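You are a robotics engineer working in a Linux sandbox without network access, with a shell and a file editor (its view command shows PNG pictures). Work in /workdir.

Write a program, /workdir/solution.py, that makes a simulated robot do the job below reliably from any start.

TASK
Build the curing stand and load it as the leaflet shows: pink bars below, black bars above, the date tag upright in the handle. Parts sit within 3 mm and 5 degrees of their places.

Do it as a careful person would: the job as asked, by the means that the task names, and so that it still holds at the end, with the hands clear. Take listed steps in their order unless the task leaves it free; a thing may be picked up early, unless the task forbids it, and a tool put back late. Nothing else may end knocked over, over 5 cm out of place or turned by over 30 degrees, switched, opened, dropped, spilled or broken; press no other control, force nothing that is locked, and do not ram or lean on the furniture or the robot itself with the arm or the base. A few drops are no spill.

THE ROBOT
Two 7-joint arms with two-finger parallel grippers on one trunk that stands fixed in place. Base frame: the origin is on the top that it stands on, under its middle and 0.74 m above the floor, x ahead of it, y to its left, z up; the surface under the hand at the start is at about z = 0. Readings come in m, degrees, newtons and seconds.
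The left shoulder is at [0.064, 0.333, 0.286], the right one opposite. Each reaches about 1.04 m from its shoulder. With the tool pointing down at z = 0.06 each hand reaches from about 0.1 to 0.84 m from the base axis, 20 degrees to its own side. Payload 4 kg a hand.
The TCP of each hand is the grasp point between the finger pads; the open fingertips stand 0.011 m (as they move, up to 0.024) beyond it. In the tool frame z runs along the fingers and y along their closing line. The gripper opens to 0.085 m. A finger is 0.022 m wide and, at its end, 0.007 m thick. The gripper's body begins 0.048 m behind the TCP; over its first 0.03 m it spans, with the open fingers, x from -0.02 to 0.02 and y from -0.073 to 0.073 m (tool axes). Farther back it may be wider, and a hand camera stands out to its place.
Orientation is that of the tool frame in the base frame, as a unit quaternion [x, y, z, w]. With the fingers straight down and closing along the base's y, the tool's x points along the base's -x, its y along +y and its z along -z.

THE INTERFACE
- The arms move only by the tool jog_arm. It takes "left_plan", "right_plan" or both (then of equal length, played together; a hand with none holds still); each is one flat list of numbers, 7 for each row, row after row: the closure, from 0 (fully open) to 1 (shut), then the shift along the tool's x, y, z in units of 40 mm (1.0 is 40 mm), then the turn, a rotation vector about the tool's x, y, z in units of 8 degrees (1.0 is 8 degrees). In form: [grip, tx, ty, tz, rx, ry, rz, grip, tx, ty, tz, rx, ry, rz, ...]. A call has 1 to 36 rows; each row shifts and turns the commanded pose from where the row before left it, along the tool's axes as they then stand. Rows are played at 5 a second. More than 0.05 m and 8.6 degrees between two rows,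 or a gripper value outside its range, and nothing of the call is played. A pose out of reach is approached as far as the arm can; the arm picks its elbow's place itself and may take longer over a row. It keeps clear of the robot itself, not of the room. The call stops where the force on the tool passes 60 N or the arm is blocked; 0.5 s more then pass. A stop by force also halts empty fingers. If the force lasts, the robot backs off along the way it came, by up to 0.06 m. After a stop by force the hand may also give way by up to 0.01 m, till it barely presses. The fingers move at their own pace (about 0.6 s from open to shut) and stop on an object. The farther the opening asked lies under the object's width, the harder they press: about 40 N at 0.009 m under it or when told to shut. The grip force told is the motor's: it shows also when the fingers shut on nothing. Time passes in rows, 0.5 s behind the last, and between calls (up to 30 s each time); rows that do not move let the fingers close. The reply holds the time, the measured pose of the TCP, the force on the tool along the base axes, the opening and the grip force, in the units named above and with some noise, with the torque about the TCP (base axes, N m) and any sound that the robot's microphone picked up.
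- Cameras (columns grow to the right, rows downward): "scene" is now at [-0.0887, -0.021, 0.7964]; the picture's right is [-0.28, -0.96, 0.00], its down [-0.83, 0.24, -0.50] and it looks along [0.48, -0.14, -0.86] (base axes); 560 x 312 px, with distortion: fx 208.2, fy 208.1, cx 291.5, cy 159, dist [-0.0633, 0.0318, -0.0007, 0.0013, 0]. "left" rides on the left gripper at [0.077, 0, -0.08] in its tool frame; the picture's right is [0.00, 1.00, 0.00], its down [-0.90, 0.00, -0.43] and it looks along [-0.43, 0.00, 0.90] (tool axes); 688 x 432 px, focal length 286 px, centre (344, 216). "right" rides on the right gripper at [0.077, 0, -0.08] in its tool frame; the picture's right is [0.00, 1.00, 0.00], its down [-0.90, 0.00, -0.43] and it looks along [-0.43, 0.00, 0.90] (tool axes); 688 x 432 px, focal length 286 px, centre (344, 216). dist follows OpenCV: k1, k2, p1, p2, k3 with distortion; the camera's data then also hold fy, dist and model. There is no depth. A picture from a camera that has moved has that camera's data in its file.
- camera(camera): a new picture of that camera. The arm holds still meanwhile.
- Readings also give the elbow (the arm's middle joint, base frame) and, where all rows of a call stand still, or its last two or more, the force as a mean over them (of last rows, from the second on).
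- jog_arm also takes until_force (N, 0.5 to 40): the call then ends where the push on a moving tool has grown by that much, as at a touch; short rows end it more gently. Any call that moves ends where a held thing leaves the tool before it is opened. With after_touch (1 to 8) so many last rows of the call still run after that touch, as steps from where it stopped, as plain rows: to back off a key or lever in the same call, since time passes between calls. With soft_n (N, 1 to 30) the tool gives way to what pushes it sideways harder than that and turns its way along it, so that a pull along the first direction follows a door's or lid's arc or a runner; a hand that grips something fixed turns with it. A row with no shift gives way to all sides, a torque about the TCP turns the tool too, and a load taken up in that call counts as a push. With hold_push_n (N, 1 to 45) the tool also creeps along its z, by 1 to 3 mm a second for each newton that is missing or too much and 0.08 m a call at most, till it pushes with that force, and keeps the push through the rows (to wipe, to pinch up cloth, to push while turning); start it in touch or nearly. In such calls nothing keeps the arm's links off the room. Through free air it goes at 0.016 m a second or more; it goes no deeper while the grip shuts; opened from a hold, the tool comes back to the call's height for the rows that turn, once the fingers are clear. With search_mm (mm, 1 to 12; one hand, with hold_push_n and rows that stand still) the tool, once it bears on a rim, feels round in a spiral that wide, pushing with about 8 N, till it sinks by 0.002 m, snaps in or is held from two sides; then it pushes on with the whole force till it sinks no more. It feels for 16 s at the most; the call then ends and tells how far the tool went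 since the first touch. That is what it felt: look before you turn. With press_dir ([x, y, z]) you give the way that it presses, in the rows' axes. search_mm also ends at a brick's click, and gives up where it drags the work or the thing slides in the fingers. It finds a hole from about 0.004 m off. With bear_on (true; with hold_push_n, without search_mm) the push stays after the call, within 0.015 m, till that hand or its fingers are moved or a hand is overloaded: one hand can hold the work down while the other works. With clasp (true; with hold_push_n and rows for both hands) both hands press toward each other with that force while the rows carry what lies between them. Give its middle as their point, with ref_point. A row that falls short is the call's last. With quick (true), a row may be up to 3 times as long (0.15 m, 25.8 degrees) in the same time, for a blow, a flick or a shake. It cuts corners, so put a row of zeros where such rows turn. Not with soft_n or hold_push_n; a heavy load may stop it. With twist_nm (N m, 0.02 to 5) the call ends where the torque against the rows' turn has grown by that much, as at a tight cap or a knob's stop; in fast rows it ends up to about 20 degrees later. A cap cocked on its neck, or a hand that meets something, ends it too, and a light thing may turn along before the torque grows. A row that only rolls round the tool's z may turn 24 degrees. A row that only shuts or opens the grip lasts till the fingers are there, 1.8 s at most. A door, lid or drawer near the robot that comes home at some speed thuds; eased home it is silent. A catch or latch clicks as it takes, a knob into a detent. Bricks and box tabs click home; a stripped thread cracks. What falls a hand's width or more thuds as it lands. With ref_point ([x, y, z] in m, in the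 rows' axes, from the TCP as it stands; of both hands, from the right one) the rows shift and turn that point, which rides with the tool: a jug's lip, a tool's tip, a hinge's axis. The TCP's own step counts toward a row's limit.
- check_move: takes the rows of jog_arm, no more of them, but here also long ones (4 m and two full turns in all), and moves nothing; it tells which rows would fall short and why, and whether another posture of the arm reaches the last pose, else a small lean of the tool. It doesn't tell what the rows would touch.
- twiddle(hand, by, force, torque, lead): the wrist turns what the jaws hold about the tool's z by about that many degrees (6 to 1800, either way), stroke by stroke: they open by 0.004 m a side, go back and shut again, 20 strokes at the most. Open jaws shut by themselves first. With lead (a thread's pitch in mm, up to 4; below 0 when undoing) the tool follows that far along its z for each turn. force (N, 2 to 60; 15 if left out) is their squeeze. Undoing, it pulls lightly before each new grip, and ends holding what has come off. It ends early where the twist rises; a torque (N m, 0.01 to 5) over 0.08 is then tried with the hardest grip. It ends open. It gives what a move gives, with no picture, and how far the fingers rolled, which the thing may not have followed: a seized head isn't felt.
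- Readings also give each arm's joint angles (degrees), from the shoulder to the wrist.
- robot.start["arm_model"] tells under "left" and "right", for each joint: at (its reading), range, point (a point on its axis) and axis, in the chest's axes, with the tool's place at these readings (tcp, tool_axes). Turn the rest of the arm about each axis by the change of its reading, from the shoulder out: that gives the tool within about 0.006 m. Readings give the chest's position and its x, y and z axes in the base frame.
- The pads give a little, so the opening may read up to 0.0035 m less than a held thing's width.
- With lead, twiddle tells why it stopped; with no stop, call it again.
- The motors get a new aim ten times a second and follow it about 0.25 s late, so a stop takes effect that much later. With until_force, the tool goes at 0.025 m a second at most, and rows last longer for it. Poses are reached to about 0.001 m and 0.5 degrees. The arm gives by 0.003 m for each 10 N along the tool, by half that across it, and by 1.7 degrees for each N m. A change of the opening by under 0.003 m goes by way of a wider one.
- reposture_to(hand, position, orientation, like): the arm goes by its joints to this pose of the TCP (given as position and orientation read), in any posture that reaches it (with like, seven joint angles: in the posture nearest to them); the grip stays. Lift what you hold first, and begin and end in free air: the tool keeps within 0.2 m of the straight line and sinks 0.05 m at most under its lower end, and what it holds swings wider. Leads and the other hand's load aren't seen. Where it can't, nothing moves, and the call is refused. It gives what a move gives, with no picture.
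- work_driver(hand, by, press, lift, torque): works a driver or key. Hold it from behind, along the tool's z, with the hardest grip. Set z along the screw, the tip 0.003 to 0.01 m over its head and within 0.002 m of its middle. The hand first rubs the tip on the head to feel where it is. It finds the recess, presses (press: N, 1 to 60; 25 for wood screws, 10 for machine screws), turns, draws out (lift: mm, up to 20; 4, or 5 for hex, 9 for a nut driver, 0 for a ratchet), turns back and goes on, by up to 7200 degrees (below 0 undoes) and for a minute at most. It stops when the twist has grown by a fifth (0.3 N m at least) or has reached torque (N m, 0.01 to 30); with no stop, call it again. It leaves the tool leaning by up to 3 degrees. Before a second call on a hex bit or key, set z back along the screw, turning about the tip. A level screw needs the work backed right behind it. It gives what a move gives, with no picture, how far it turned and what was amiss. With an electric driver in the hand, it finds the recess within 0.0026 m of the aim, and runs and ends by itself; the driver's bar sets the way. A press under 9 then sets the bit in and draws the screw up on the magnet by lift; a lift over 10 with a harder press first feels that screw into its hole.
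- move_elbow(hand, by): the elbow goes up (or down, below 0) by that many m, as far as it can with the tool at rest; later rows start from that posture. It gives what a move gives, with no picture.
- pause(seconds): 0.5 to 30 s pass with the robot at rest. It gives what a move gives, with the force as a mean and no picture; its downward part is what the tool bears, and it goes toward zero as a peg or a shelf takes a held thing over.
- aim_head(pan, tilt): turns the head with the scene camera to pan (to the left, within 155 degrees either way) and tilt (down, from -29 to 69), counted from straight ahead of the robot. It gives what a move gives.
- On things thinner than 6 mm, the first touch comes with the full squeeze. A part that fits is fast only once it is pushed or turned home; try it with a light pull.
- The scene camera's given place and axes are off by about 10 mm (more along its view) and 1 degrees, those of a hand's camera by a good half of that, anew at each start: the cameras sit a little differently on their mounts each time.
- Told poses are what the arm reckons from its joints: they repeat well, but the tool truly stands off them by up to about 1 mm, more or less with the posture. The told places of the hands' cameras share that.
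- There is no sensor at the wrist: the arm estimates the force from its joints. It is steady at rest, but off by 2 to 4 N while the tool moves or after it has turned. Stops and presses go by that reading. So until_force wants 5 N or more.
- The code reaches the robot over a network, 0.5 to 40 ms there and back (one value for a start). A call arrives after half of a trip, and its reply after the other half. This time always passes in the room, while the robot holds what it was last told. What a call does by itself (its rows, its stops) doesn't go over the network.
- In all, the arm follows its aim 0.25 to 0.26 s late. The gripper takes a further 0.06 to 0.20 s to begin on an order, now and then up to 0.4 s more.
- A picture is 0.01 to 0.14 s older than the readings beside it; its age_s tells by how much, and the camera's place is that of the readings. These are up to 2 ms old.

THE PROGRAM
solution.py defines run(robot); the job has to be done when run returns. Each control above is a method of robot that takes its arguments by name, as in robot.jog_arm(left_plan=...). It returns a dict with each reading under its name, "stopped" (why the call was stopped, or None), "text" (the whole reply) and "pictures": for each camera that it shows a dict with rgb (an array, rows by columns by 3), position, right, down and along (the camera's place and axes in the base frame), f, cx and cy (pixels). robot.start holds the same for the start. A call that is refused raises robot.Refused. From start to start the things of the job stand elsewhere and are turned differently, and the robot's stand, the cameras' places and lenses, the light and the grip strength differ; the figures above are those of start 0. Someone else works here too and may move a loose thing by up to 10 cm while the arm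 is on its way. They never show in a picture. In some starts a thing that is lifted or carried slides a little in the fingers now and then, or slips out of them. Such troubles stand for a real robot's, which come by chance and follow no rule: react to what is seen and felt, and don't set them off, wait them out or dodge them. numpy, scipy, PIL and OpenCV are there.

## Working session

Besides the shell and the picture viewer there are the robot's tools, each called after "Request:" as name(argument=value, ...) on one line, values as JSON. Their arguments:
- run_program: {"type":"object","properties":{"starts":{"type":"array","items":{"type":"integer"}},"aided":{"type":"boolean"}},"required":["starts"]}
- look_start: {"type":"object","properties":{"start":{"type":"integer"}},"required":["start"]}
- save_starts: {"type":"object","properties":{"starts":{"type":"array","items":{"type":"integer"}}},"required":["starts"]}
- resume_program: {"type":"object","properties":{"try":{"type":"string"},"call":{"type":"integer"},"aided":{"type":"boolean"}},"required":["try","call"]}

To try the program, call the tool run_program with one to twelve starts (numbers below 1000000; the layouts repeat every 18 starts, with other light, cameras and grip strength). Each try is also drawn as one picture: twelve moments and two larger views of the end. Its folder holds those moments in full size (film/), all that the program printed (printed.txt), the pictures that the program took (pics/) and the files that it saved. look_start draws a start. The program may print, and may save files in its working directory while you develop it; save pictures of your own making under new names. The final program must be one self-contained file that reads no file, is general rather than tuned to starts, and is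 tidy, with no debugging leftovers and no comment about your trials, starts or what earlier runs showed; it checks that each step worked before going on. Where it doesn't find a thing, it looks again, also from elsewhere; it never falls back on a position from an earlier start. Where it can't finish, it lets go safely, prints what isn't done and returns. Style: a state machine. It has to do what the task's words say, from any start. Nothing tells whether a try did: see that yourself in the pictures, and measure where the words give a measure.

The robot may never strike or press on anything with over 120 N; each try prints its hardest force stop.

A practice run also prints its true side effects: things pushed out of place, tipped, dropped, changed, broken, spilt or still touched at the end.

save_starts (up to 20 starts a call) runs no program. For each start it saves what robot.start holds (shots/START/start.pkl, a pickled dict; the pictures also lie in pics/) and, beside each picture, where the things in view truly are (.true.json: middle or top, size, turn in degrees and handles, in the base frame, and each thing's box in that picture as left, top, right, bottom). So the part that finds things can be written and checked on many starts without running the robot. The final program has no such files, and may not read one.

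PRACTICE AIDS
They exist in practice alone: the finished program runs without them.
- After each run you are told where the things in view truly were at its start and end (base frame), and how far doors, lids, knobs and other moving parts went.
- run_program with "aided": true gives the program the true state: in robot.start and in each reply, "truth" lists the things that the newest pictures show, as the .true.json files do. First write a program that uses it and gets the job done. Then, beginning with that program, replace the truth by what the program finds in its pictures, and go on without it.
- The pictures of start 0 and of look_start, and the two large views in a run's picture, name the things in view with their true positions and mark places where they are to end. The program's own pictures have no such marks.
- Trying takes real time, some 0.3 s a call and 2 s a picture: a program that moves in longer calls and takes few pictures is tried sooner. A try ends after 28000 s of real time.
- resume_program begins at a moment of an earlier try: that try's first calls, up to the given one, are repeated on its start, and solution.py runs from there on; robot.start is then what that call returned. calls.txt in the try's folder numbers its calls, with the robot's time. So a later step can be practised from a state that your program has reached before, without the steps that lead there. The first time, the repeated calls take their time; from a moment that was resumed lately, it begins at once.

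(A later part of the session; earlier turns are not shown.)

```bash
cd /workdir && awk '/-> date tag/{f=1} f{print} /not where it was put/{if(f) exit}' runs/019_start7/log.txt | sed -E 's/ J=\[.*\]//; s/STOP.*/STOP/' | cut -c1-170
```

```text
  -> date tag 1 left cost 0.5 lean 0 width 50 depth 12 from [ 248.62 -227.5    35.39] to [442.83  20.36 196.35] cpu 0.2
APPROACH (#461)
   #462 769s jog_arm l rows=15  p=[ 247.9 -227.3  135.6] F=[ 0. -0.  0.] w=85.3 g=0
   #463 look left
      fit date tag s=0.87 n=76 d [ 0.6  -0.36 -0.18  0.06  0.09  0.25] sig [0.73 0.4  1.24 0.98 1.1  0.89] at [ 249.22 -227.86   35.21]
GRASP (#463)
   #464 771s jog_arm l rows=6  p=[ 247.8 -227.3  135.7] F=[-0.  0.  0.] w=85.3 g=0
   #465 772s jog_arm l rows=3  p=[ 247.6 -228.3  135.7] F=[ 0. -0.  1.] w=72.4 g=0
   #466 774s jog_arm l rows=5  p=[ 247.7 -227.1   81.4] F=[-1.  0.  0.] w=72.4 g=0
   #467 776s jog_arm l rows=6 {'until_force': 12} p=[ 249.1 -228.6   58.7] F=[ 0. -0.  0.] w=72.4 g=0
      err [-1.75  0.07 -0.29 -0.13 -0.27 -0.21]
   #468 777s jog_arm l rows=3  p=[ 249.2 -228.7   59.2] F=[ 1. -1.  1.] w=50.0 g=22
   #469 look left
      fit date tag s=0.87 n=42 d [ 2.   -0.    1.99  0.05 -1.05 -0.04] sig [2.26 0.38 2.27 0.42 2.91 0.42] at [ 251.18 -228.72   33.71]
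      fit date tag s=0.87 n=42 d [ 2.   -0.    1.99  0.05 -1.05 -0.04] sig [2.26 0.38 2.27 0.42 2.91 0.42] at [ 251.18 -228.72   33.71]
   #470 779s jog_arm l rows=6  p=[ 249.7 -228.4   88.4] F=[-0. -1. -1.] w=50.0 g=22
CARRY (#470)
   #471 783s jog_arm l rows=20  p=[441.5  23.  260.5] F=[ 0.  0. -1.] w=50.0 g=22
   #472 785s move_elbow l rows=0 {'by': 0.2} p=[441.4  22.7 260.5] F=[ 1. -0. -0.] w=50.0 g=22
      text ['left hand out of reach, approached as far as the arm can: row 1']
ALIGN (#472)
   #473 look left
      fit date tag s=0.82 n=77 d [ 2.85  0.02 -0.61 -0.01  5.5   0.03] sig [1.5  0.35 1.96 0.41 1.12 0.39] at [441.36  17.33 235.73]
      fit date tag s=0.82 n=77 d [ 4.82  0.02  1.42  0.02  4.49 -0.03] sig [1.47 0.35 1.93 0.41 1.11 0.39] at [441.35  17.37 235.68]
      fit upper deck s=0.75 n=170 d [-0.14 -0.41  0.11  0.05 -0.01  0.02] sig [0.26 0.24 0.52 0.2  0.22 0.23] at [442.59  19.84 145.96]
   #474 787s jog_arm l rows=5  p=[441.7  22.6 246. ] F=[ 1.  1. -0.] w=50.0 g=23
   #475 look left
      fit date tag s=0.73 n=77 d [-0.25  0.   -0.06  0.02 -0.76 -0.01] sig [1.85 0.4  2.4  0.42 1.3  0.4 ] at [441.66  19.92 220.86]
      fit date tag s=0.84 n=78 d [-0.72  0.04  1.13  0.02 -0.42 -0.04] sig [1.3  0.34 1.6  0.41 0.89 0.4 ] at [441.63  25.17 221.5 ]
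      fit upper deck s=0.78 n=137 d [ 0.04  0.04 -0.02  0.01 -0.    0.02] sig [0.27 0.29 0.51 0.22 0.22 0.24] at [442.63  19.88 145.94]
INSERT (#475)
   #476 788s jog_arm l rows=4 {'until_force': 8.0} p=[442.4  21.5 240.4] F=[-1. -1. -0.] w=50.0 g=22
      err [-1.46 -0.33 -0.36 -0.12  0.01 -0.09]
   #477 789s jog_arm l rows=3 {'until_force': 8.0} p=[442.6  21.6 237.9] F=[ 0. -0.  0.] w=50.0 g=22
      err [-1.46 -0.3  -0.19 -0.16  0.08 -0.15]
   #478 790s jog_arm l rows=3 {'until_force': 8.0} p=[442.3  21.7 234.7] F=[ 0. -0.  0.] w=50.0 g=22
      err [-1.83 -0.21 -0.45 -0.18  0.12 -0.19]
   #479 793s jog_arm l rows=9 {'until_force': 8.0} p=[443.7  21.4 219.8] F=[-2.  2.  6.] w=50.0 g=23
      err [-0.69 -0.51  2.79 -0.23 -0.13 -0.19]
   #480 look left
      fit date tag s=0.91 n=44 d [-0.09 -0.01 -0.28  0.01 -0.54 -0.01] sig [1.91 0.37 1.95 0.41 2.71 0.41] at [443.7   21.9  195.45]
      fit date tag s=0.89 n=45 d [ 0.45 -0.   -0.16  0.02 -0.38 -0.03] sig [2.52 0.39 2.32 0.41 2.82 0.41] at [443.73  20.66 196.47]
  left [ 0.99  1.96 -0.99  0.31 -0.2  -0.05] tool dz -1.3
RELEASE (#480)
   #481 794s jog_arm l rows=3  p=[443.6  21.5 219.8] F=[-1.  1.  1.] w=58.1 g=0
   #482 796s jog_arm l rows=7  p=[443.   22.2 256.6] F=[-1.  1. -1.] w=58.1 g=0
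CHECK (#482)
   #483 798s jog_arm l rows=6  p=[441.7  20.4 264.2] F=[-0.  1.  0.] w=58.1 g=0
   #484 800s jog_arm l rows=3  p=[441.7  20.4 264.1] F=[-0.  1. -0.] w=85.3 g=0
   #485 look left
      fit upper deck s=0.83 n=149 d [-0.05  0.29 -0.11  0.03 -0.    0.03] sig [0.23 0.21 0.48 0.19 0.22 0.17] at [442.58  20.16 145.83]
      fit date tag s=0.83 n=78 d [ 0.58  0.15  0.05  0.03 -0.08  0.19] sig [0.39 0.8  1.11 1.1  0.97 0.89] at [443.24  20.34 196.38]
  !! Setback('the date tag is not where it was put')
```

```bash
cd /workdir && ls && ls src dev && wc -l src/*.py && cat src/01_head.py src/02_hand.py
```

```text
__pycache__
dev
pics
runs
shots
solution.py
src
start0
dev:
base.py
brief.sh
build.sh
cal0.py
cal7_cam.pkl
cal7_tool.pkl
e1.py
e2.py
e3.py
e4.py
e5.py
e6.py
e7.py
h_desc.py
h_miss.py
log.py
mkresume.sh
mont.py
mounts.pkl
off.py
rect0.py
resume.py
t_cal.py
t_crop.py
t_det.py
t_diag.py
t_geo.py
t_hand.py
t_held.py
t_inset.py
t_loc.py
t_map.py
t_plan.py
t_site.py
t_tag.py
t_x.py
vis0.py

src:
01_head.py
02_hand.py
03_view.py
04_fit.py
05_parts.py
06_arm.py
07_plan.py
08_job.py
  142 src/01_head.py
   48 src/02_hand.py
  150 src/03_view.py
  200 src/04_fit.py
  375 src/05_parts.py
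  258 src/06_arm.py
  126 src/07_plan.py
  398 src/08_job.py
 1697 total
"""Build the soap curing stand and load it in the order of the leaflet.

Pink bars go into the lower deck, then the four posts, the upper deck, the black bars and
last the date tag.  Parts are found and measured by fitting their edges to the pictures.
Lengths are in metres, angles in radians, poses are 4 x 4 matrices in the base frame.
"""
from collections import Counter
from dataclasses import dataclass, field
from enum import Enum, auto
from functools import cached_property, lru_cache
from itertools import product

import cv2
import numpy as np
from numpy.linalg import inv, norm
from scipy.optimize import least_squares
from scipy.spatial.transform import Rotation

DEG = np.pi / 180
UP = np.array([0.0, 0.0, 1.0])

# The kit.  A deck's frame lies in the middle of its top face, with x across and y along it.
DECK_HALF = (0.058, 0.150)
LOWER_TOP, LOWER_THICK, UPPER_THICK = 0.033, 0.024, 0.012
POCKET_HALF, POCKET_DEPTH = (0.0387, 0.0151), 0.006
POCKETS = (-0.095, -0.045, 0.045, 0.095)
HOLE_RADIUS = 0.005
HOLES = tuple(product((0.043, -0.043), (0.135, -0.135)))
HANDLE_HALF, HANDLE_TOP = (0.0305, 0.007), 0.040
SLOT_HALF, SLOT_DEPTH = (0.0262, 0.0028), 0.012
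BAR_HALF, BAR_ROUNDING = np.array([0.0375, 0.014, 0.0415]), np.array([0.0003, 0.0002, 0.0001])
WAVE_LENGTH, WAVE_HEIGHT = 0.025, 0.0047
POST_RADIUS, POST_BODY, PEG_RADIUS, PEG_LENGTH = 0.009, 0.100, 0.0048, 0.016
TAG_HALF = np.array([0.025, 0.002, 0.0225])

# The board and what is around it, in the site frame: on the table, under the lower deck.
BOARD_MIDDLE, BOARD_HALF, BOARD_TOP = (-0.075, 0.0), (0.150, 0.425), 0.009
POST_RACKS, POST_RACK_HALF, RACK_TOP = ((-0.120, 0.2475), (-0.120, -0.2475)), (0.020, 0.055), 0.027
POST_PITCH = 0.065
TAG_RACK, TAG_RACK_HALF, TAG_RACK_FLOOR = (-0.192, -0.247), (0.012, 0.031), 0.013
TAG_RACK_TOP, CRADLE_TOP = 0.027, 0.021
TABLE_X, TABLE_Y = (-0.48, 0.29), (-0.60, 0.60)
LEAFLET_FOOT, LEAFLET_LEAN, LEAFLET_HALF_WIDTH, LEAFLET_TOP = 0.094, 0.132, 0.211, 0.265
ROBOT_COLUMNS = (((0.0, 0.0), (0.05, 0.05), 0, 0.14), ((-0.08, 0.0), (0.06, 0.06), 0, 1.0),
                 ((0.06, 0.33), (0.05, 0.05), 0, 0.36), ((0.06, -0.33), (0.05, 0.05), 0, 0.36))


class Setback(Exception):
    """A step did not work out; the state machine looks again and retries."""


# ------------------------------------------------------------------------------- geometry

def make_pose(axes=np.eye(3), origin=(0, 0, 0)):
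    pose = np.eye(4)
    pose[:3, :3], pose[:3, 3] = axes, origin
    return pose


def shift(x=0.0, y=0.0, z=0.0):
    return make_pose(origin=(x, y, z))


def turn(x=0.0, y=0.0, z=0.0):
    """The pose that turns by a rotation vector."""
    return make_pose(cv2.Rodrigues(np.array([x, y, z], float))[0])


def nudge(pose, step, axes=np.eye(3)):
    """Shift and turn a pose about its own origin; the six numbers count along `axes`."""
    return make_pose(turn(*(axes @ step[3:]))[:3, :3] @ pose[:3, :3], pose[:3, 3] + axes @ step[:3])


def step_between(start, end):
    """The shift and rotation vector, along the base axes, that lead from one pose to another."""
    rotation = Rotation.from_matrix(end[:3, :3] @ start[:3, :3].T).as_rotvec()
    return np.r_[end[:3, 3] - start[:3, 3], rotation]


def gap(first, second):
    """Distance and angle between two poses."""
    step = step_between(first, second)
    return norm(step[:3]), norm(step[3:])


def place(pose, points):
    """Points carried by a pose, or by each of a stack of poses."""
    return points @ np.swapaxes(pose[..., :3, :3], -1, -2) + pose[..., None, :3, 3]


def unit(vectors):
    return vectors / np.maximum(norm(vectors, axis=-1, keepdims=True), 1e-12)


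def wrap(angle):
    return (angle + np.pi) % (2 * np.pi) - np.pi


def heading(pose):
    """The direction of a pose's x axis, seen from above."""
    return np.arctan2(pose[1, 0], pose[0, 0])


def grid(*axes):
    return np.stack(np.meshgrid(*axes, indexing="ij"), -1).reshape(-1, len(axes))


def span(low, high, step):
    return np.linspace(low, high, int(np.ceil((high - low) / step - 1e-9)) + 1)


def box(low, high):
    """The eight corners of a box."""
    return grid(*zip(low, high))


def slab(middle, half, bottom, top):
    return box((middle[0] - half[0], middle[1] - half[1], bottom),
               (middle[0] + half[0], middle[1] + half[1], top))


def skin(corners, step):
    """Points all over the faces of a solid with eight corners, ordered as `box` gives them."""
    cube = corners.reshape(2, 2, 2, 3)
    counts = [int(np.ceil(norm(np.diff(cube, axis=k), axis=-1).max() / step)) + 1 for k in range(3)]
    shares = grid(*[np.linspace(0, 1, count) for count in counts])
    shares = shares[((shares == 0) | (shares == 1)).any(1)]
    weights = np.stack([1 - shares, shares], -1)
    return np.einsum("ni,nj,nk,ijkd->nd", weights[:, 0], weights[:, 1], weights[:, 2], cube)


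def carry(pose, solids):
    return list(place(pose, solids.reshape(-1, 3)).reshape(-1, 8, 3))


def overlap(points, solids):
    """The share of the points that lie inside one of the boxes."""
    corners = np.array(solids)
    local = (points - corners[:, :1]) @ inv(corners[:, (4, 2, 1)] - corners[:, :1])
    return (np.abs(local - 0.5) < 0.5).all(-1).any(0).mean()


# ------------------------------------------------------------------------------- the hand

FULL_OPENING = 0.085
TOOL_DOWN = turn(x=np.pi)
CAMERA_TILT = 25.5 * DEG
CAMERA_MOUNT = shift(0.077, 0, -0.08) @ turn(y=-CAMERA_TILT) @ turn(z=np.pi / 2)


def tip_reach(opening):
    """How far the fingertips stand beyond the TCP; they swing forward as they close."""
    return np.sqrt(0.0575 ** 2 - (opening / 2 - 0.0057) ** 2) - 0.033


def finger_solids(opening):
    """Pads, knuckles and links of both fingers in the tool frame, eight corners each."""
    tip, inner = tip_reach(opening), opening / 2
    sections = (
        (0.011, (inner, inner + 0.007, tip), (inner, inner + 0.007, tip - 0.006)),
        (0.011, (inner, inner + 0.012, tip - 0.006), (inner, inner + 0.013, tip - 0.038)),
        (0.014, (inner, inner + 0.014, tip - 0.038), (inner, inner + 0.031, tip - 0.047)),
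        (0.014, (inner, inner + 0.031, tip - 0.047), (0.008, 0.069, -0.078)),
        (0.020, (inner, inner + 0.014, tip - 0.043), (0.007, 0.022, -0.082)),
    )
    return [np.array([(x, side * ends[k], ends[2]) for x in (-half, half) for k in (0, 1)
                      for ends in (near, far)])
            for side in (1, -1) for half, near, far in sections]


@lru_cache(maxsize=None)
def hand_points(opening):
    """Points on the fingers, the body, the camera and the wrist, in the tool frame."""
    points = [skin(solid, 0.006 if k % 5 < 3 else 0.011) for k, solid in enumerate(finger_solids(opening))]
    body = (((-0.020, -0.070, -0.096), (0.020, 0.070, -0.078)), ((-0.020, -0.024, -0.080), (0.020, 0.024, -0.049)),
            ((-0.058, -0.024, -0.122), (-0.030, 0.024, -0.081)), ((0.058, -0.020, -0.118), (0.098, 0.020, -0.078)),
            ((0.030, -0.050, -0.170), (0.088, 0.050, -0.124)))
    points += [skin(box(*ends), 0.013) for ends in body]
    angle, depth = grid(span(0, 2 * np.pi, 0.3), span(0.095, 0.35, 0.015)).T
    radius = np.interp(depth, (0.13, 0.16, 0.25, 0.28), (0.04, 0.047, 0.047, 0.07))
    points.append(np.c_[radius * np.cos(angle), radius * np.sin(angle), -depth])
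    return np.vstack(points)


def hand_in_place(tools, opening):
    """The hand's points for tool poses; all but the pads are lowered a little, for safety."""
    points = hand_points(opening)
    return place(tools, points) - 0.004 * (points[:, 2:] < -0.02) * UP
```

```bash
cd /workdir && cat src/03_view.py src/04_fit.py
```

```text
# ------------------------------------------------------------------------------- pictures

def camera_pose(picture):
    axes = np.c_[picture["right"], picture["down"], picture["along"]]
    return make_pose(Rotation.from_matrix(axes).as_matrix(), picture["position"])


class View:
    """One picture, the pose of its camera and the pixels that the fingers leave free."""

    def __init__(self, picture, pose, tool=None, opening=FULL_OPENING):
        self.picture, self.pose, self.tool, self.opening = picture, pose, tool, opening
        self.focal = np.array([picture["f"], picture.get("fy", picture["f"])])
        self.centre = np.array([picture["cx"], picture["cy"]])
        self.distortion = picture.get("dist")
        self.image = cv2.GaussianBlur(np.asarray(picture["rgb"], np.float32), (0, 0), 0.7)
        self.free = np.zeros(self.image.shape[:2], np.uint8)
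        self.free[3:-3, 3:-3] = 1
        if tool is not None:
            for solid in finger_solids(opening):
                self.paint(self.free, place(tool, solid), 0, grow=4)
        self.maps = {}

    def remounted(self, mount):
        return View(self.picture, self.tool @ mount, self.tool, self.opening)

    def project(self, points):
        """Pixels of points in the base frame; those not in front fall outside the picture."""
        local = (points - self.pose[:3, 3]) @ self.pose[:3, :3]
        flat = np.clip(local[..., :2] / np.maximum(local[..., 2:], 1e-4), -4, 4)
        if self.distortion is not None:
            k1, k2, p1, p2, k3 = self.distortion
            x, y = flat[..., 0], flat[..., 1]
            r2 = x * x + y * y
            radial = 1 + r2 * (k1 + r2 * (k2 + r2 * k3))
            flat = np.stack([x * radial + 2 * p1 * x * y + p2 * (r2 + 2 * x * x),
                             y * radial + 2 * p2 * x * y + p1 * (r2 + 2 * y * y)], -1)
        return flat * self.focal + self.centre

    def paint(self, canvas, corners, value, grow=0):
        """Fill the outline of a convex solid, grown by some pixels."""
        hull = cv2.convexHull(np.round(self.project(corners)).astype(np.int32))
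        cv2.fillConvexPoly(canvas, hull, value)
        if grow:
            cv2.polylines(canvas, [hull], True, value, 2 * grow)

    @staticmethod
    def read(canvas, pixels):
        """Values at the nearest pixels; beyond the picture, those of its rim."""
        columns = np.clip(pixels[..., 0] + 0.5, 0, canvas.shape[1] - 1).astype(np.intp)
        rows = np.clip(pixels[..., 1] + 0.5, 0, canvas.shape[0] - 1).astype(np.intp)
        return canvas[rows, columns]

    def profiles(self, pixels, normals, radius, falling):
        """From 0 to 1, how much of an edge there is at each half pixel along the normals."""
        if "slopes" not in self.maps:
            self.maps["slopes"] = [cv2.Sobel(self.image, -1, dx, 1 - dx, scale=0.125) for dx in (1, 0)]
        spots = (pixels[:, None] + np.arange(-2 * radius, 2 * radius + 1)[:, None] / 2 * normals[:, None]).astype(np.float32)
        dx, dy = (cv2.remap(slope, spots, None, cv2.INTER_CUBIC) for slope in self.maps["slopes"])
        nx, ny = normals.T.astype(np.float32)[..., None, None]
        across, along = dx * nx + dy * ny, dy * nx - dx * ny
        power = np.einsum("nsc,nsc->ns", across, across)
        size = power / np.sqrt(power + np.einsum("nsc,nsc->ns", along, along) + 1e-6)
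        if falling:
            size *= across[..., 0] < 0
        size = np.maximum(size - 0.8 * cv2.blur(size, (15, 1), borderType=cv2.BORDER_REPLICATE), 0)
        level = cv2.blur(cv2.remap(self.image[..., 1], spots, None, cv2.INTER_NEAREST), (4 * radius + 1, 1)).mean(1, keepdims=True)
        return size / (size + 0.5 + 0.02 * level)

    def colours(self):
        """Log red/green, log green/blue and log brightness, with the colour cast taken out."""
        if "colours" not in self.maps:
            logs = np.log(cv2.GaussianBlur(self.image, (0, 0), 0.8) + 6)
            chroma = logs[..., :2] - logs[..., 1:]
            lit = (logs[..., 1] > 3.8) & (logs.max(-1) < 5.5)
            samples = chroma[lit & (self.free > 0)][::7]
            grey = np.zeros(2)
            for width in (0.3, 0.15, 0.08):
                weights = np.exp(-0.5 * ((samples - grey) ** 2).sum(1) / width ** 2) + 1e-9
                weights *= 1 + 3 * (samples[:, 0] > 0.3 * samples[:, 1] - 0.04)
                grey = weights @ samples / weights.sum()
            self.maps["colours"] = np.dstack([chroma - grey, logs.mean(-1)]).astype(np.float32)
        return self.maps["colours"]

    def likeness(self, colour):
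        """From 0 to 1, how well each pixel shows a colour; glossy black can look any grey."""
        if colour not in self.maps:
            red, yellow, light = np.moveaxis(self.colours(), -1, 0)
            if colour == "pink":
                level = np.minimum((red - 0.08) / 0.1, (0.55 * red - yellow) / 0.08)
            elif colour == "wood":
                level = np.minimum((yellow - 0.12) / 0.12, (yellow - 0.55 * red) / 0.08)
            elif colour == "pale":
                level = np.maximum(self.likeness("wood"), np.minimum((light - 5.1) / 0.2, (0.12 - red) / 0.06))
            elif colour == "green":
                level = (-red - 0.04) / 0.08
            else:
                darkness = np.median(light) - light
                level = np.maximum(1 - self.likeness("wood") - self.likeness("green"), (darkness - 0.4) / 0.5)
                level = (np.minimum(level, 1) - self.likeness("pink")) * np.clip(0.45 + 0.7 * darkness, 0.45, 1)
            self.maps[colour] = np.clip(level, 0, 1).astype(np.float32)
        return self.maps[colour]

    def edge_plan(self, points):
        """For a level grid of points: the edges' direction as a doubled angle, and a weight."""
        pixels = self.project(points).astype(np.float32)
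        weight = cv2.erode(self.read(self.free, pixels), np.ones((3, 3))).astype(np.float32)
        plan = np.log(cv2.remap(self.image, pixels, None, cv2.INTER_LINEAR) + 20)
        dx, dy = (cv2.Sobel(plan, -1, k, 1 - k, scale=0.125) for k in (0, 1))
        xx, yy, xy = (np.einsum("ijc,ijc->ij", a, b) for a, b in ((dx, dx), (dy, dy), (dx, dy)))
        scale = weight / (xx + yy + 0.05 ** 2)
        return np.dstack([(xx - yy) * scale, 2 * xy * scale, weight])

    def colour_plan(self, points, colour):
        """For a grid of points: how well each shows a colour, and a weight."""
        pixels = self.project(points)
        weight = self.read(self.free, pixels).astype(np.float32)
        return np.dstack([self.read(self.likeness(colour), pixels) * weight, weight])


def find_site(view):
    """The rough site frame from an overview: wooden deck and racks on the green board."""
    cell = 0.005
    xs, ys = span(-0.2, 1.0, cell), span(-0.9, 0.9, cell)
    pixels = view.project(np.c_[grid(xs, ys), np.full(len(xs) * len(ys), 0.02)])
    wood, green = ((view.read(view.likeness(colour), pixels) * view.read(view.free, pixels)).reshape(len(xs), -1)
                   for colour in ("wood", "green"))
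    offsets = span(-0.5, 0.5, cell)
    best = (-np.inf, None)
    for yaw in span(-60 * DEG, 60 * DEG, 2 * DEG):
        local = grid(offsets, offsets) @ turn(z=yaw)[:2, :2]

        def patch(middle, half, grow=0.0):
            inside = (np.abs(local - middle) <= np.add(half, grow)).all(1)
            return inside.reshape(len(offsets), -1).astype(np.float32)

        def contrast(middle, half, rim):
            inside, around = patch(middle, half), patch(middle, half, rim) - patch(middle, half)
            return inside / inside.sum() - around / around.sum()

        wooden = contrast((0, 0), DECK_HALF, 0.02) + sum(0.3 * contrast(rack, POST_RACK_HALF, 0.015)
                                                         for rack in POST_RACKS)
        score = (cv2.filter2D(wood, -1, wooden, borderType=cv2.BORDER_CONSTANT)
                 + cv2.filter2D(green, -1, contrast(BOARD_MIDDLE, BOARD_HALF, 0.04), borderType=cv2.BORDER_CONSTANT))
        row, column = np.unravel_index(score.argmax(), score.shape)
        if score[row, column] > best[0]:
            best = (score[row, column], shift(xs[row], ys[column]) @ turn(z=yaw))
    return best


# ------------------------------------------------------------------------------- outlines
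# An outline has one row for each edge point: the point and the normals of the two faces there.

def edge(start, end, first, second, step=0.005):
    count = max(2, round(norm(np.subtract(end, start)) / step))
    points = start + (np.arange(count)[:, None] + 0.5) / count * np.subtract(end, start)
    return np.stack(np.broadcast_arrays(points, np.array(first, float), np.array(second, float)), 1)


def rectangle(middle, half, height, face=1, walls=1, step=0.005):
    """The edges round a level face that looks up or down; the walls look outward or inward."""
    edges = []
    for axis, side in product((0, 1), (1, -1)):
        out, along = side * np.eye(3)[axis], np.eye(3)[1 - axis]
        centre = np.r_[middle, height] + half[axis] * out
        edges.append(edge(centre - half[1 - axis] * along, centre + half[1 - axis] * along,
                          face * UP, walls * out, step))
    return np.vstack(edges)


def circle(middle, radius, height, face=1, walls=1, count=14):
    angles = np.arange(count) * 2 * np.pi / count
    out = np.c_[np.cos(angles), np.sin(angles), 0 * angles]
    return np.stack(np.broadcast_arrays(np.r_[middle, height] + radius * out, face * UP, walls * out), 1)


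def uprights(half, bottom, top, step=0.005):
    """The four upright edges of a box."""
    return np.vstack([edge((x * half[0], y * half[1], bottom), (x * half[0], y * half[1], top),
                           (x, 0, 0), (0, y, 0), step) for x, y in product((1, -1), repeat=2)])


def bar_outline():
    x = span(-BAR_HALF[0] + 0.002, BAR_HALF[0] - 0.002, 0.003)
    phase = 2 * np.pi * x / WAVE_LENGTH
    z = BAR_HALF[2] - WAVE_HEIGHT * (1 - np.cos(phase)) / 2
    tops = unit(np.c_[np.pi * WAVE_HEIGHT / WAVE_LENGTH * np.sin(phase), 0 * x, 1 + 0 * x])
    trough = BAR_HALF[2] - WAVE_HEIGHT
    edges = [rectangle((0, 0), BAR_HALF, -BAR_HALF[2], face=-1, step=0.004), uprights(BAR_HALF, -BAR_HALF[2], trough)]
    for side in (1, -1):
        edges.append(np.stack(np.broadcast_arrays(np.c_[x, side * BAR_HALF[1] + 0 * x, z], tops, (0, side, 0)), 1))
        edges.append(edge((side * BAR_HALF[0], -BAR_HALF[1], trough), (side * BAR_HALF[0], BAR_HALF[1], trough),
                          UP, (side, 0, 0), 0.004))
    outline = np.vstack(edges)
    outline[:, 0] *= 1 - BAR_ROUNDING / BAR_HALF
    return outline


def tag_outline():
    return np.vstack([rectangle((0, 0), TAG_HALF, face * TAG_HALF[2], face, step=0.002) for face in (1, -1)]
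                     + [uprights(TAG_HALF, -TAG_HALF[2], TAG_HALF[2], 0.003)])


def post_outline(eye):
    """The rims and flanks that a post shows to a camera at `eye` in its own frame."""
    toward = unit(eye * (1, 1, 0))
    shoulder, tip = POST_BODY / 2, POST_BODY / 2 + PEG_LENGTH
    edges = [circle((0, 0), POST_RADIUS, face * shoulder, face, count=32) for face in (1, -1)]
    edges += [circle((0, 0), PEG_RADIUS - 0.0012, face * tip, face, count=10) for face in (1, -1)]
    for side, (radius, low, high, step) in product((1, -1), ((POST_RADIUS, -shoulder, shoulder, 0.004),
                                                             (PEG_RADIUS, shoulder, tip - 0.002, 0.002),
                                                             (PEG_RADIUS, 0.002 - tip, -shoulder, 0.002))):
        out = turn(z=side * np.arccos(min(0.9, radius / norm(eye[:2]))))[:3, :3] @ toward
        edges.append(edge(radius * out + low * UP, radius * out + high * UP, toward, out, step))
    outline = np.vstack(edges)
    rays = outline[:, :1] + np.linspace(0.002, 0.04, 12)[:, None] * unit(eye - outline[:, :1])
    radii = np.select([np.abs(rays[..., 2]) < shoulder, np.abs(rays[..., 2]) < tip], [POST_RADIUS, PEG_RADIUS])
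    return outline[(norm(rays[..., :2], axis=-1) > radii - 0.0002).all(1)]


def deck_outline(upper):
    rim = rectangle((0, 0), DECK_HALF, 0)
    edges = [circle(hole, HOLE_RADIUS, 0, walls=-1) for hole in HOLES]
    edges += [rectangle((0, y), POCKET_HALF, 0, walls=-1) for y in POCKETS]
    if upper:
        return np.vstack([rim, *edges, rectangle((0, 0), HANDLE_HALF, HANDLE_TOP, step=0.003),
                          rectangle((0, 0), SLOT_HALF, HANDLE_TOP, walls=-1, step=0.003)])
    beside_cradle = (np.abs(rim[:, 0, :2]) < (0.04, 0.105)).any(1)
    return np.vstack([rim[~beside_cradle], *edges])


def leaflet_outline():
    """The rim of the leaflet's front; its frame lies in the middle of its foot."""
    top, side = np.array([LEAFLET_LEAN, 0, LEAFLET_TOP]), np.array([0, LEAFLET_HALF_WIDTH, 0])
    front = unit(np.cross(top, side))
    return np.vstack([edge(-side, side, front, -unit(top), 0.02), edge(top - side, top + side, front, unit(top), 0.02),
                      edge(side, top + side, front, unit(side)), edge(-side, top - side, front, -unit(side))])


# ------------------------------------------------------------------------------- fitting

def hidden(eye, points, solids):
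    """Which points lie behind one of the boxes, as seen from `eye`."""
    if not len(solids):
        return np.zeros(len(points), bool)
    corners = np.array(solids)
    to_cube = inv(corners[:, (4, 2, 1)] - corners[:, :1])
    start = (eye - corners[:, :1]) @ to_cube
    ray = (points - eye) @ to_cube + 1e-12
    near, far = -start / ray, (1 - start) / ray
    enter, leave = np.minimum(near, far).max(-1), np.maximum(near, far).min(-1)
    return ((enter < leave) & (leave > 0) & (enter < 1 - 0.002 / norm(points - eye, axis=1))).any(0)


def trace(shape, pose, axes, view, solids):
    """The visible edge points' pixels and normals, and how a step of the pose moves them."""
    eye = view.pose[:3, 3]
    own_eye = (eye - pose[:3, 3]) @ pose[:3, :3]
    outline = shape.outline(own_eye)
    facing = np.einsum("nkd,nd->nk", outline[:, 1:], unit(own_eye - outline[:, 0]))
    outline = outline[(facing[:, 0] if shape.bright_top else facing.max(1)) > 0.08]
    points = place(pose, outline[:, 0])
    pixels = view.project(points)
    seen = view.read(view.free, pixels) > 0
    seen[seen] = ~hidden(eye, points[seen], [*solids, *place(pose, shape.screens[:, None]).reshape(-1, 8, 3)])
    outline, points, pixels = outline[seen], points[seen], pixels[seen]
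    across = np.cross(points - eye, np.cross(outline[:, 1], outline[:, 2]) @ pose[:3, :3].T)
    across *= np.sign((across * (outline[:, 2] @ pose[:3, :3].T)).sum(1) + 1e-15)[:, None]
    flat = across @ view.pose[:3, :2]
    depth = (points - eye) @ view.pose[:3, 2]
    slope = across * (view.focal[0] / (depth * norm(flat, axis=1) + 1e-15))[:, None]
    return pixels, unit(flat), np.c_[slope @ axes, np.cross(points - pose[:3, 3], slope) @ axes]


def survey_edges(shape, pose, axes, views, solids, spread):
    """Edge strength on both sides of every edge point in all views, in half pixels."""
    traces = [(view, *trace(shape, pose, axes, view, solids)) for view in views]
    slopes = np.vstack([slope for *_, slope in traces])
    if len(slopes) < 12:
        return None
    radius = int(np.clip(2.5 * np.percentile(norm(slopes * spread, axis=1), 80) + 4, 4, 60))
    return slopes, np.vstack([view.profiles(pixels, normals, radius, shape.bright_top)
                              for view, pixels, normals, _ in traces if len(pixels)])


@dataclass
class Fit:
    pose: np.ndarray
    support: float = 0.0
    count: int = 0
    sigma: np.ndarray = field(default_factory=lambda: np.ones(6))


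SAMPLES = np.r_[np.zeros((1, 6)), np.random.default_rng(0).normal(size=(500, 6))]


def fit(shape, guess, spread, views, solids=(), axes=np.eye(3), scales=(1, 0.45, 0.2)):
    """The pose near a guess at which the outline lies on edges in the views.

    `spread` is the guess's uncertainty: three shifts and three turns, along `axes`.  The best
    of many sampled steps is taken at ever finer scales; it then competes with the guess itself.
    """
    pose, spread, drift = guess, np.array(spread, float), np.zeros(6)
    for scale in scales:
        edges = survey_edges(shape, pose, axes, views, solids, scale * spread)
        if edges is None:
            break
        slopes, strength = edges
        width, steps = strength.shape[1], SAMPLES * spread * scale
        strength = cv2.GaussianBlur(strength, (0, 1), width / 28)
        offsets = np.clip(2 * steps.astype(np.float32) @ slopes.T.astype(np.float32) + width / 2, 0, width - 1)
        scores = strength.ravel()[offsets.astype(np.int32) + width * np.arange(len(slopes), dtype=np.int32)].mean(1)
        step = steps[np.argmax(scores * np.exp(-0.008 * (((drift + steps) / spread) ** 2).sum(1)))]
        pose, drift = nudge(pose, step, axes), drift + step
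    starts = [(pose, drift), (guess, np.zeros(6))] if drift.any() else [(pose, drift)]
    return best_of(polish(shape, *start, spread, views, solids, axes) for start in starts)


def best_of(fits):
    return max(fits, key=lambda found: found.support)


def polish(shape, pose, drift, spread, views, solids, axes):
    """Least squares on the nearest edges, from a pose that lies `drift` away from the guess."""
    for tolerance in (1.5, 0.9, 0.6, 0.5):
        edges = survey_edges(shape, pose, axes, views, solids, np.zeros(6))
        if edges is None:
            return Fit(pose)
        slopes, strength = edges
        offsets, peaks = nearest_peaks(strength, tolerance)
        step = np.zeros(6)
        for _ in range(4):
            weights = peaks / (1 + ((offsets - slopes @ step) / tolerance) ** 2) ** 2
            normal = (slopes.T * weights) @ slopes + np.diag(4 / spread ** 2)
            step = np.linalg.solve(normal, (slopes.T * weights) @ offsets - 4 * drift / spread ** 2)
        pose, drift = nudge(pose, step, axes), drift + step
    support = np.mean(peaks * np.exp(-0.5 * ((offsets - slopes @ step) / 0.8) ** 2))
    return Fit(pose, support, len(slopes), 2 * np.sqrt(np.diag(inv(normal))))


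def nearest_peaks(strength, tolerance):
    """Offset in pixels and height of each profile's best peak near its middle."""
    offsets = (np.arange(1, strength.shape[1] - 1) - strength.shape[1] // 2) / 2
    left, middle, right = strength[:, :-2], strength[:, 1:-1], strength[:, 2:]
    heights = middle * ((middle >= left) & (middle > right))
    best = np.argmax(heights * np.exp(-0.5 * (offsets / (1.5 * tolerance)) ** 2), 1)
    left, middle, right, heights = (values[np.arange(len(best)), best] for values in (left, middle, right, heights))
    return offsets[best] + np.clip(0.25 * (left - right) / np.minimum(left - 2 * middle + right, -1e-6), -0.25, 0.25), heights
```

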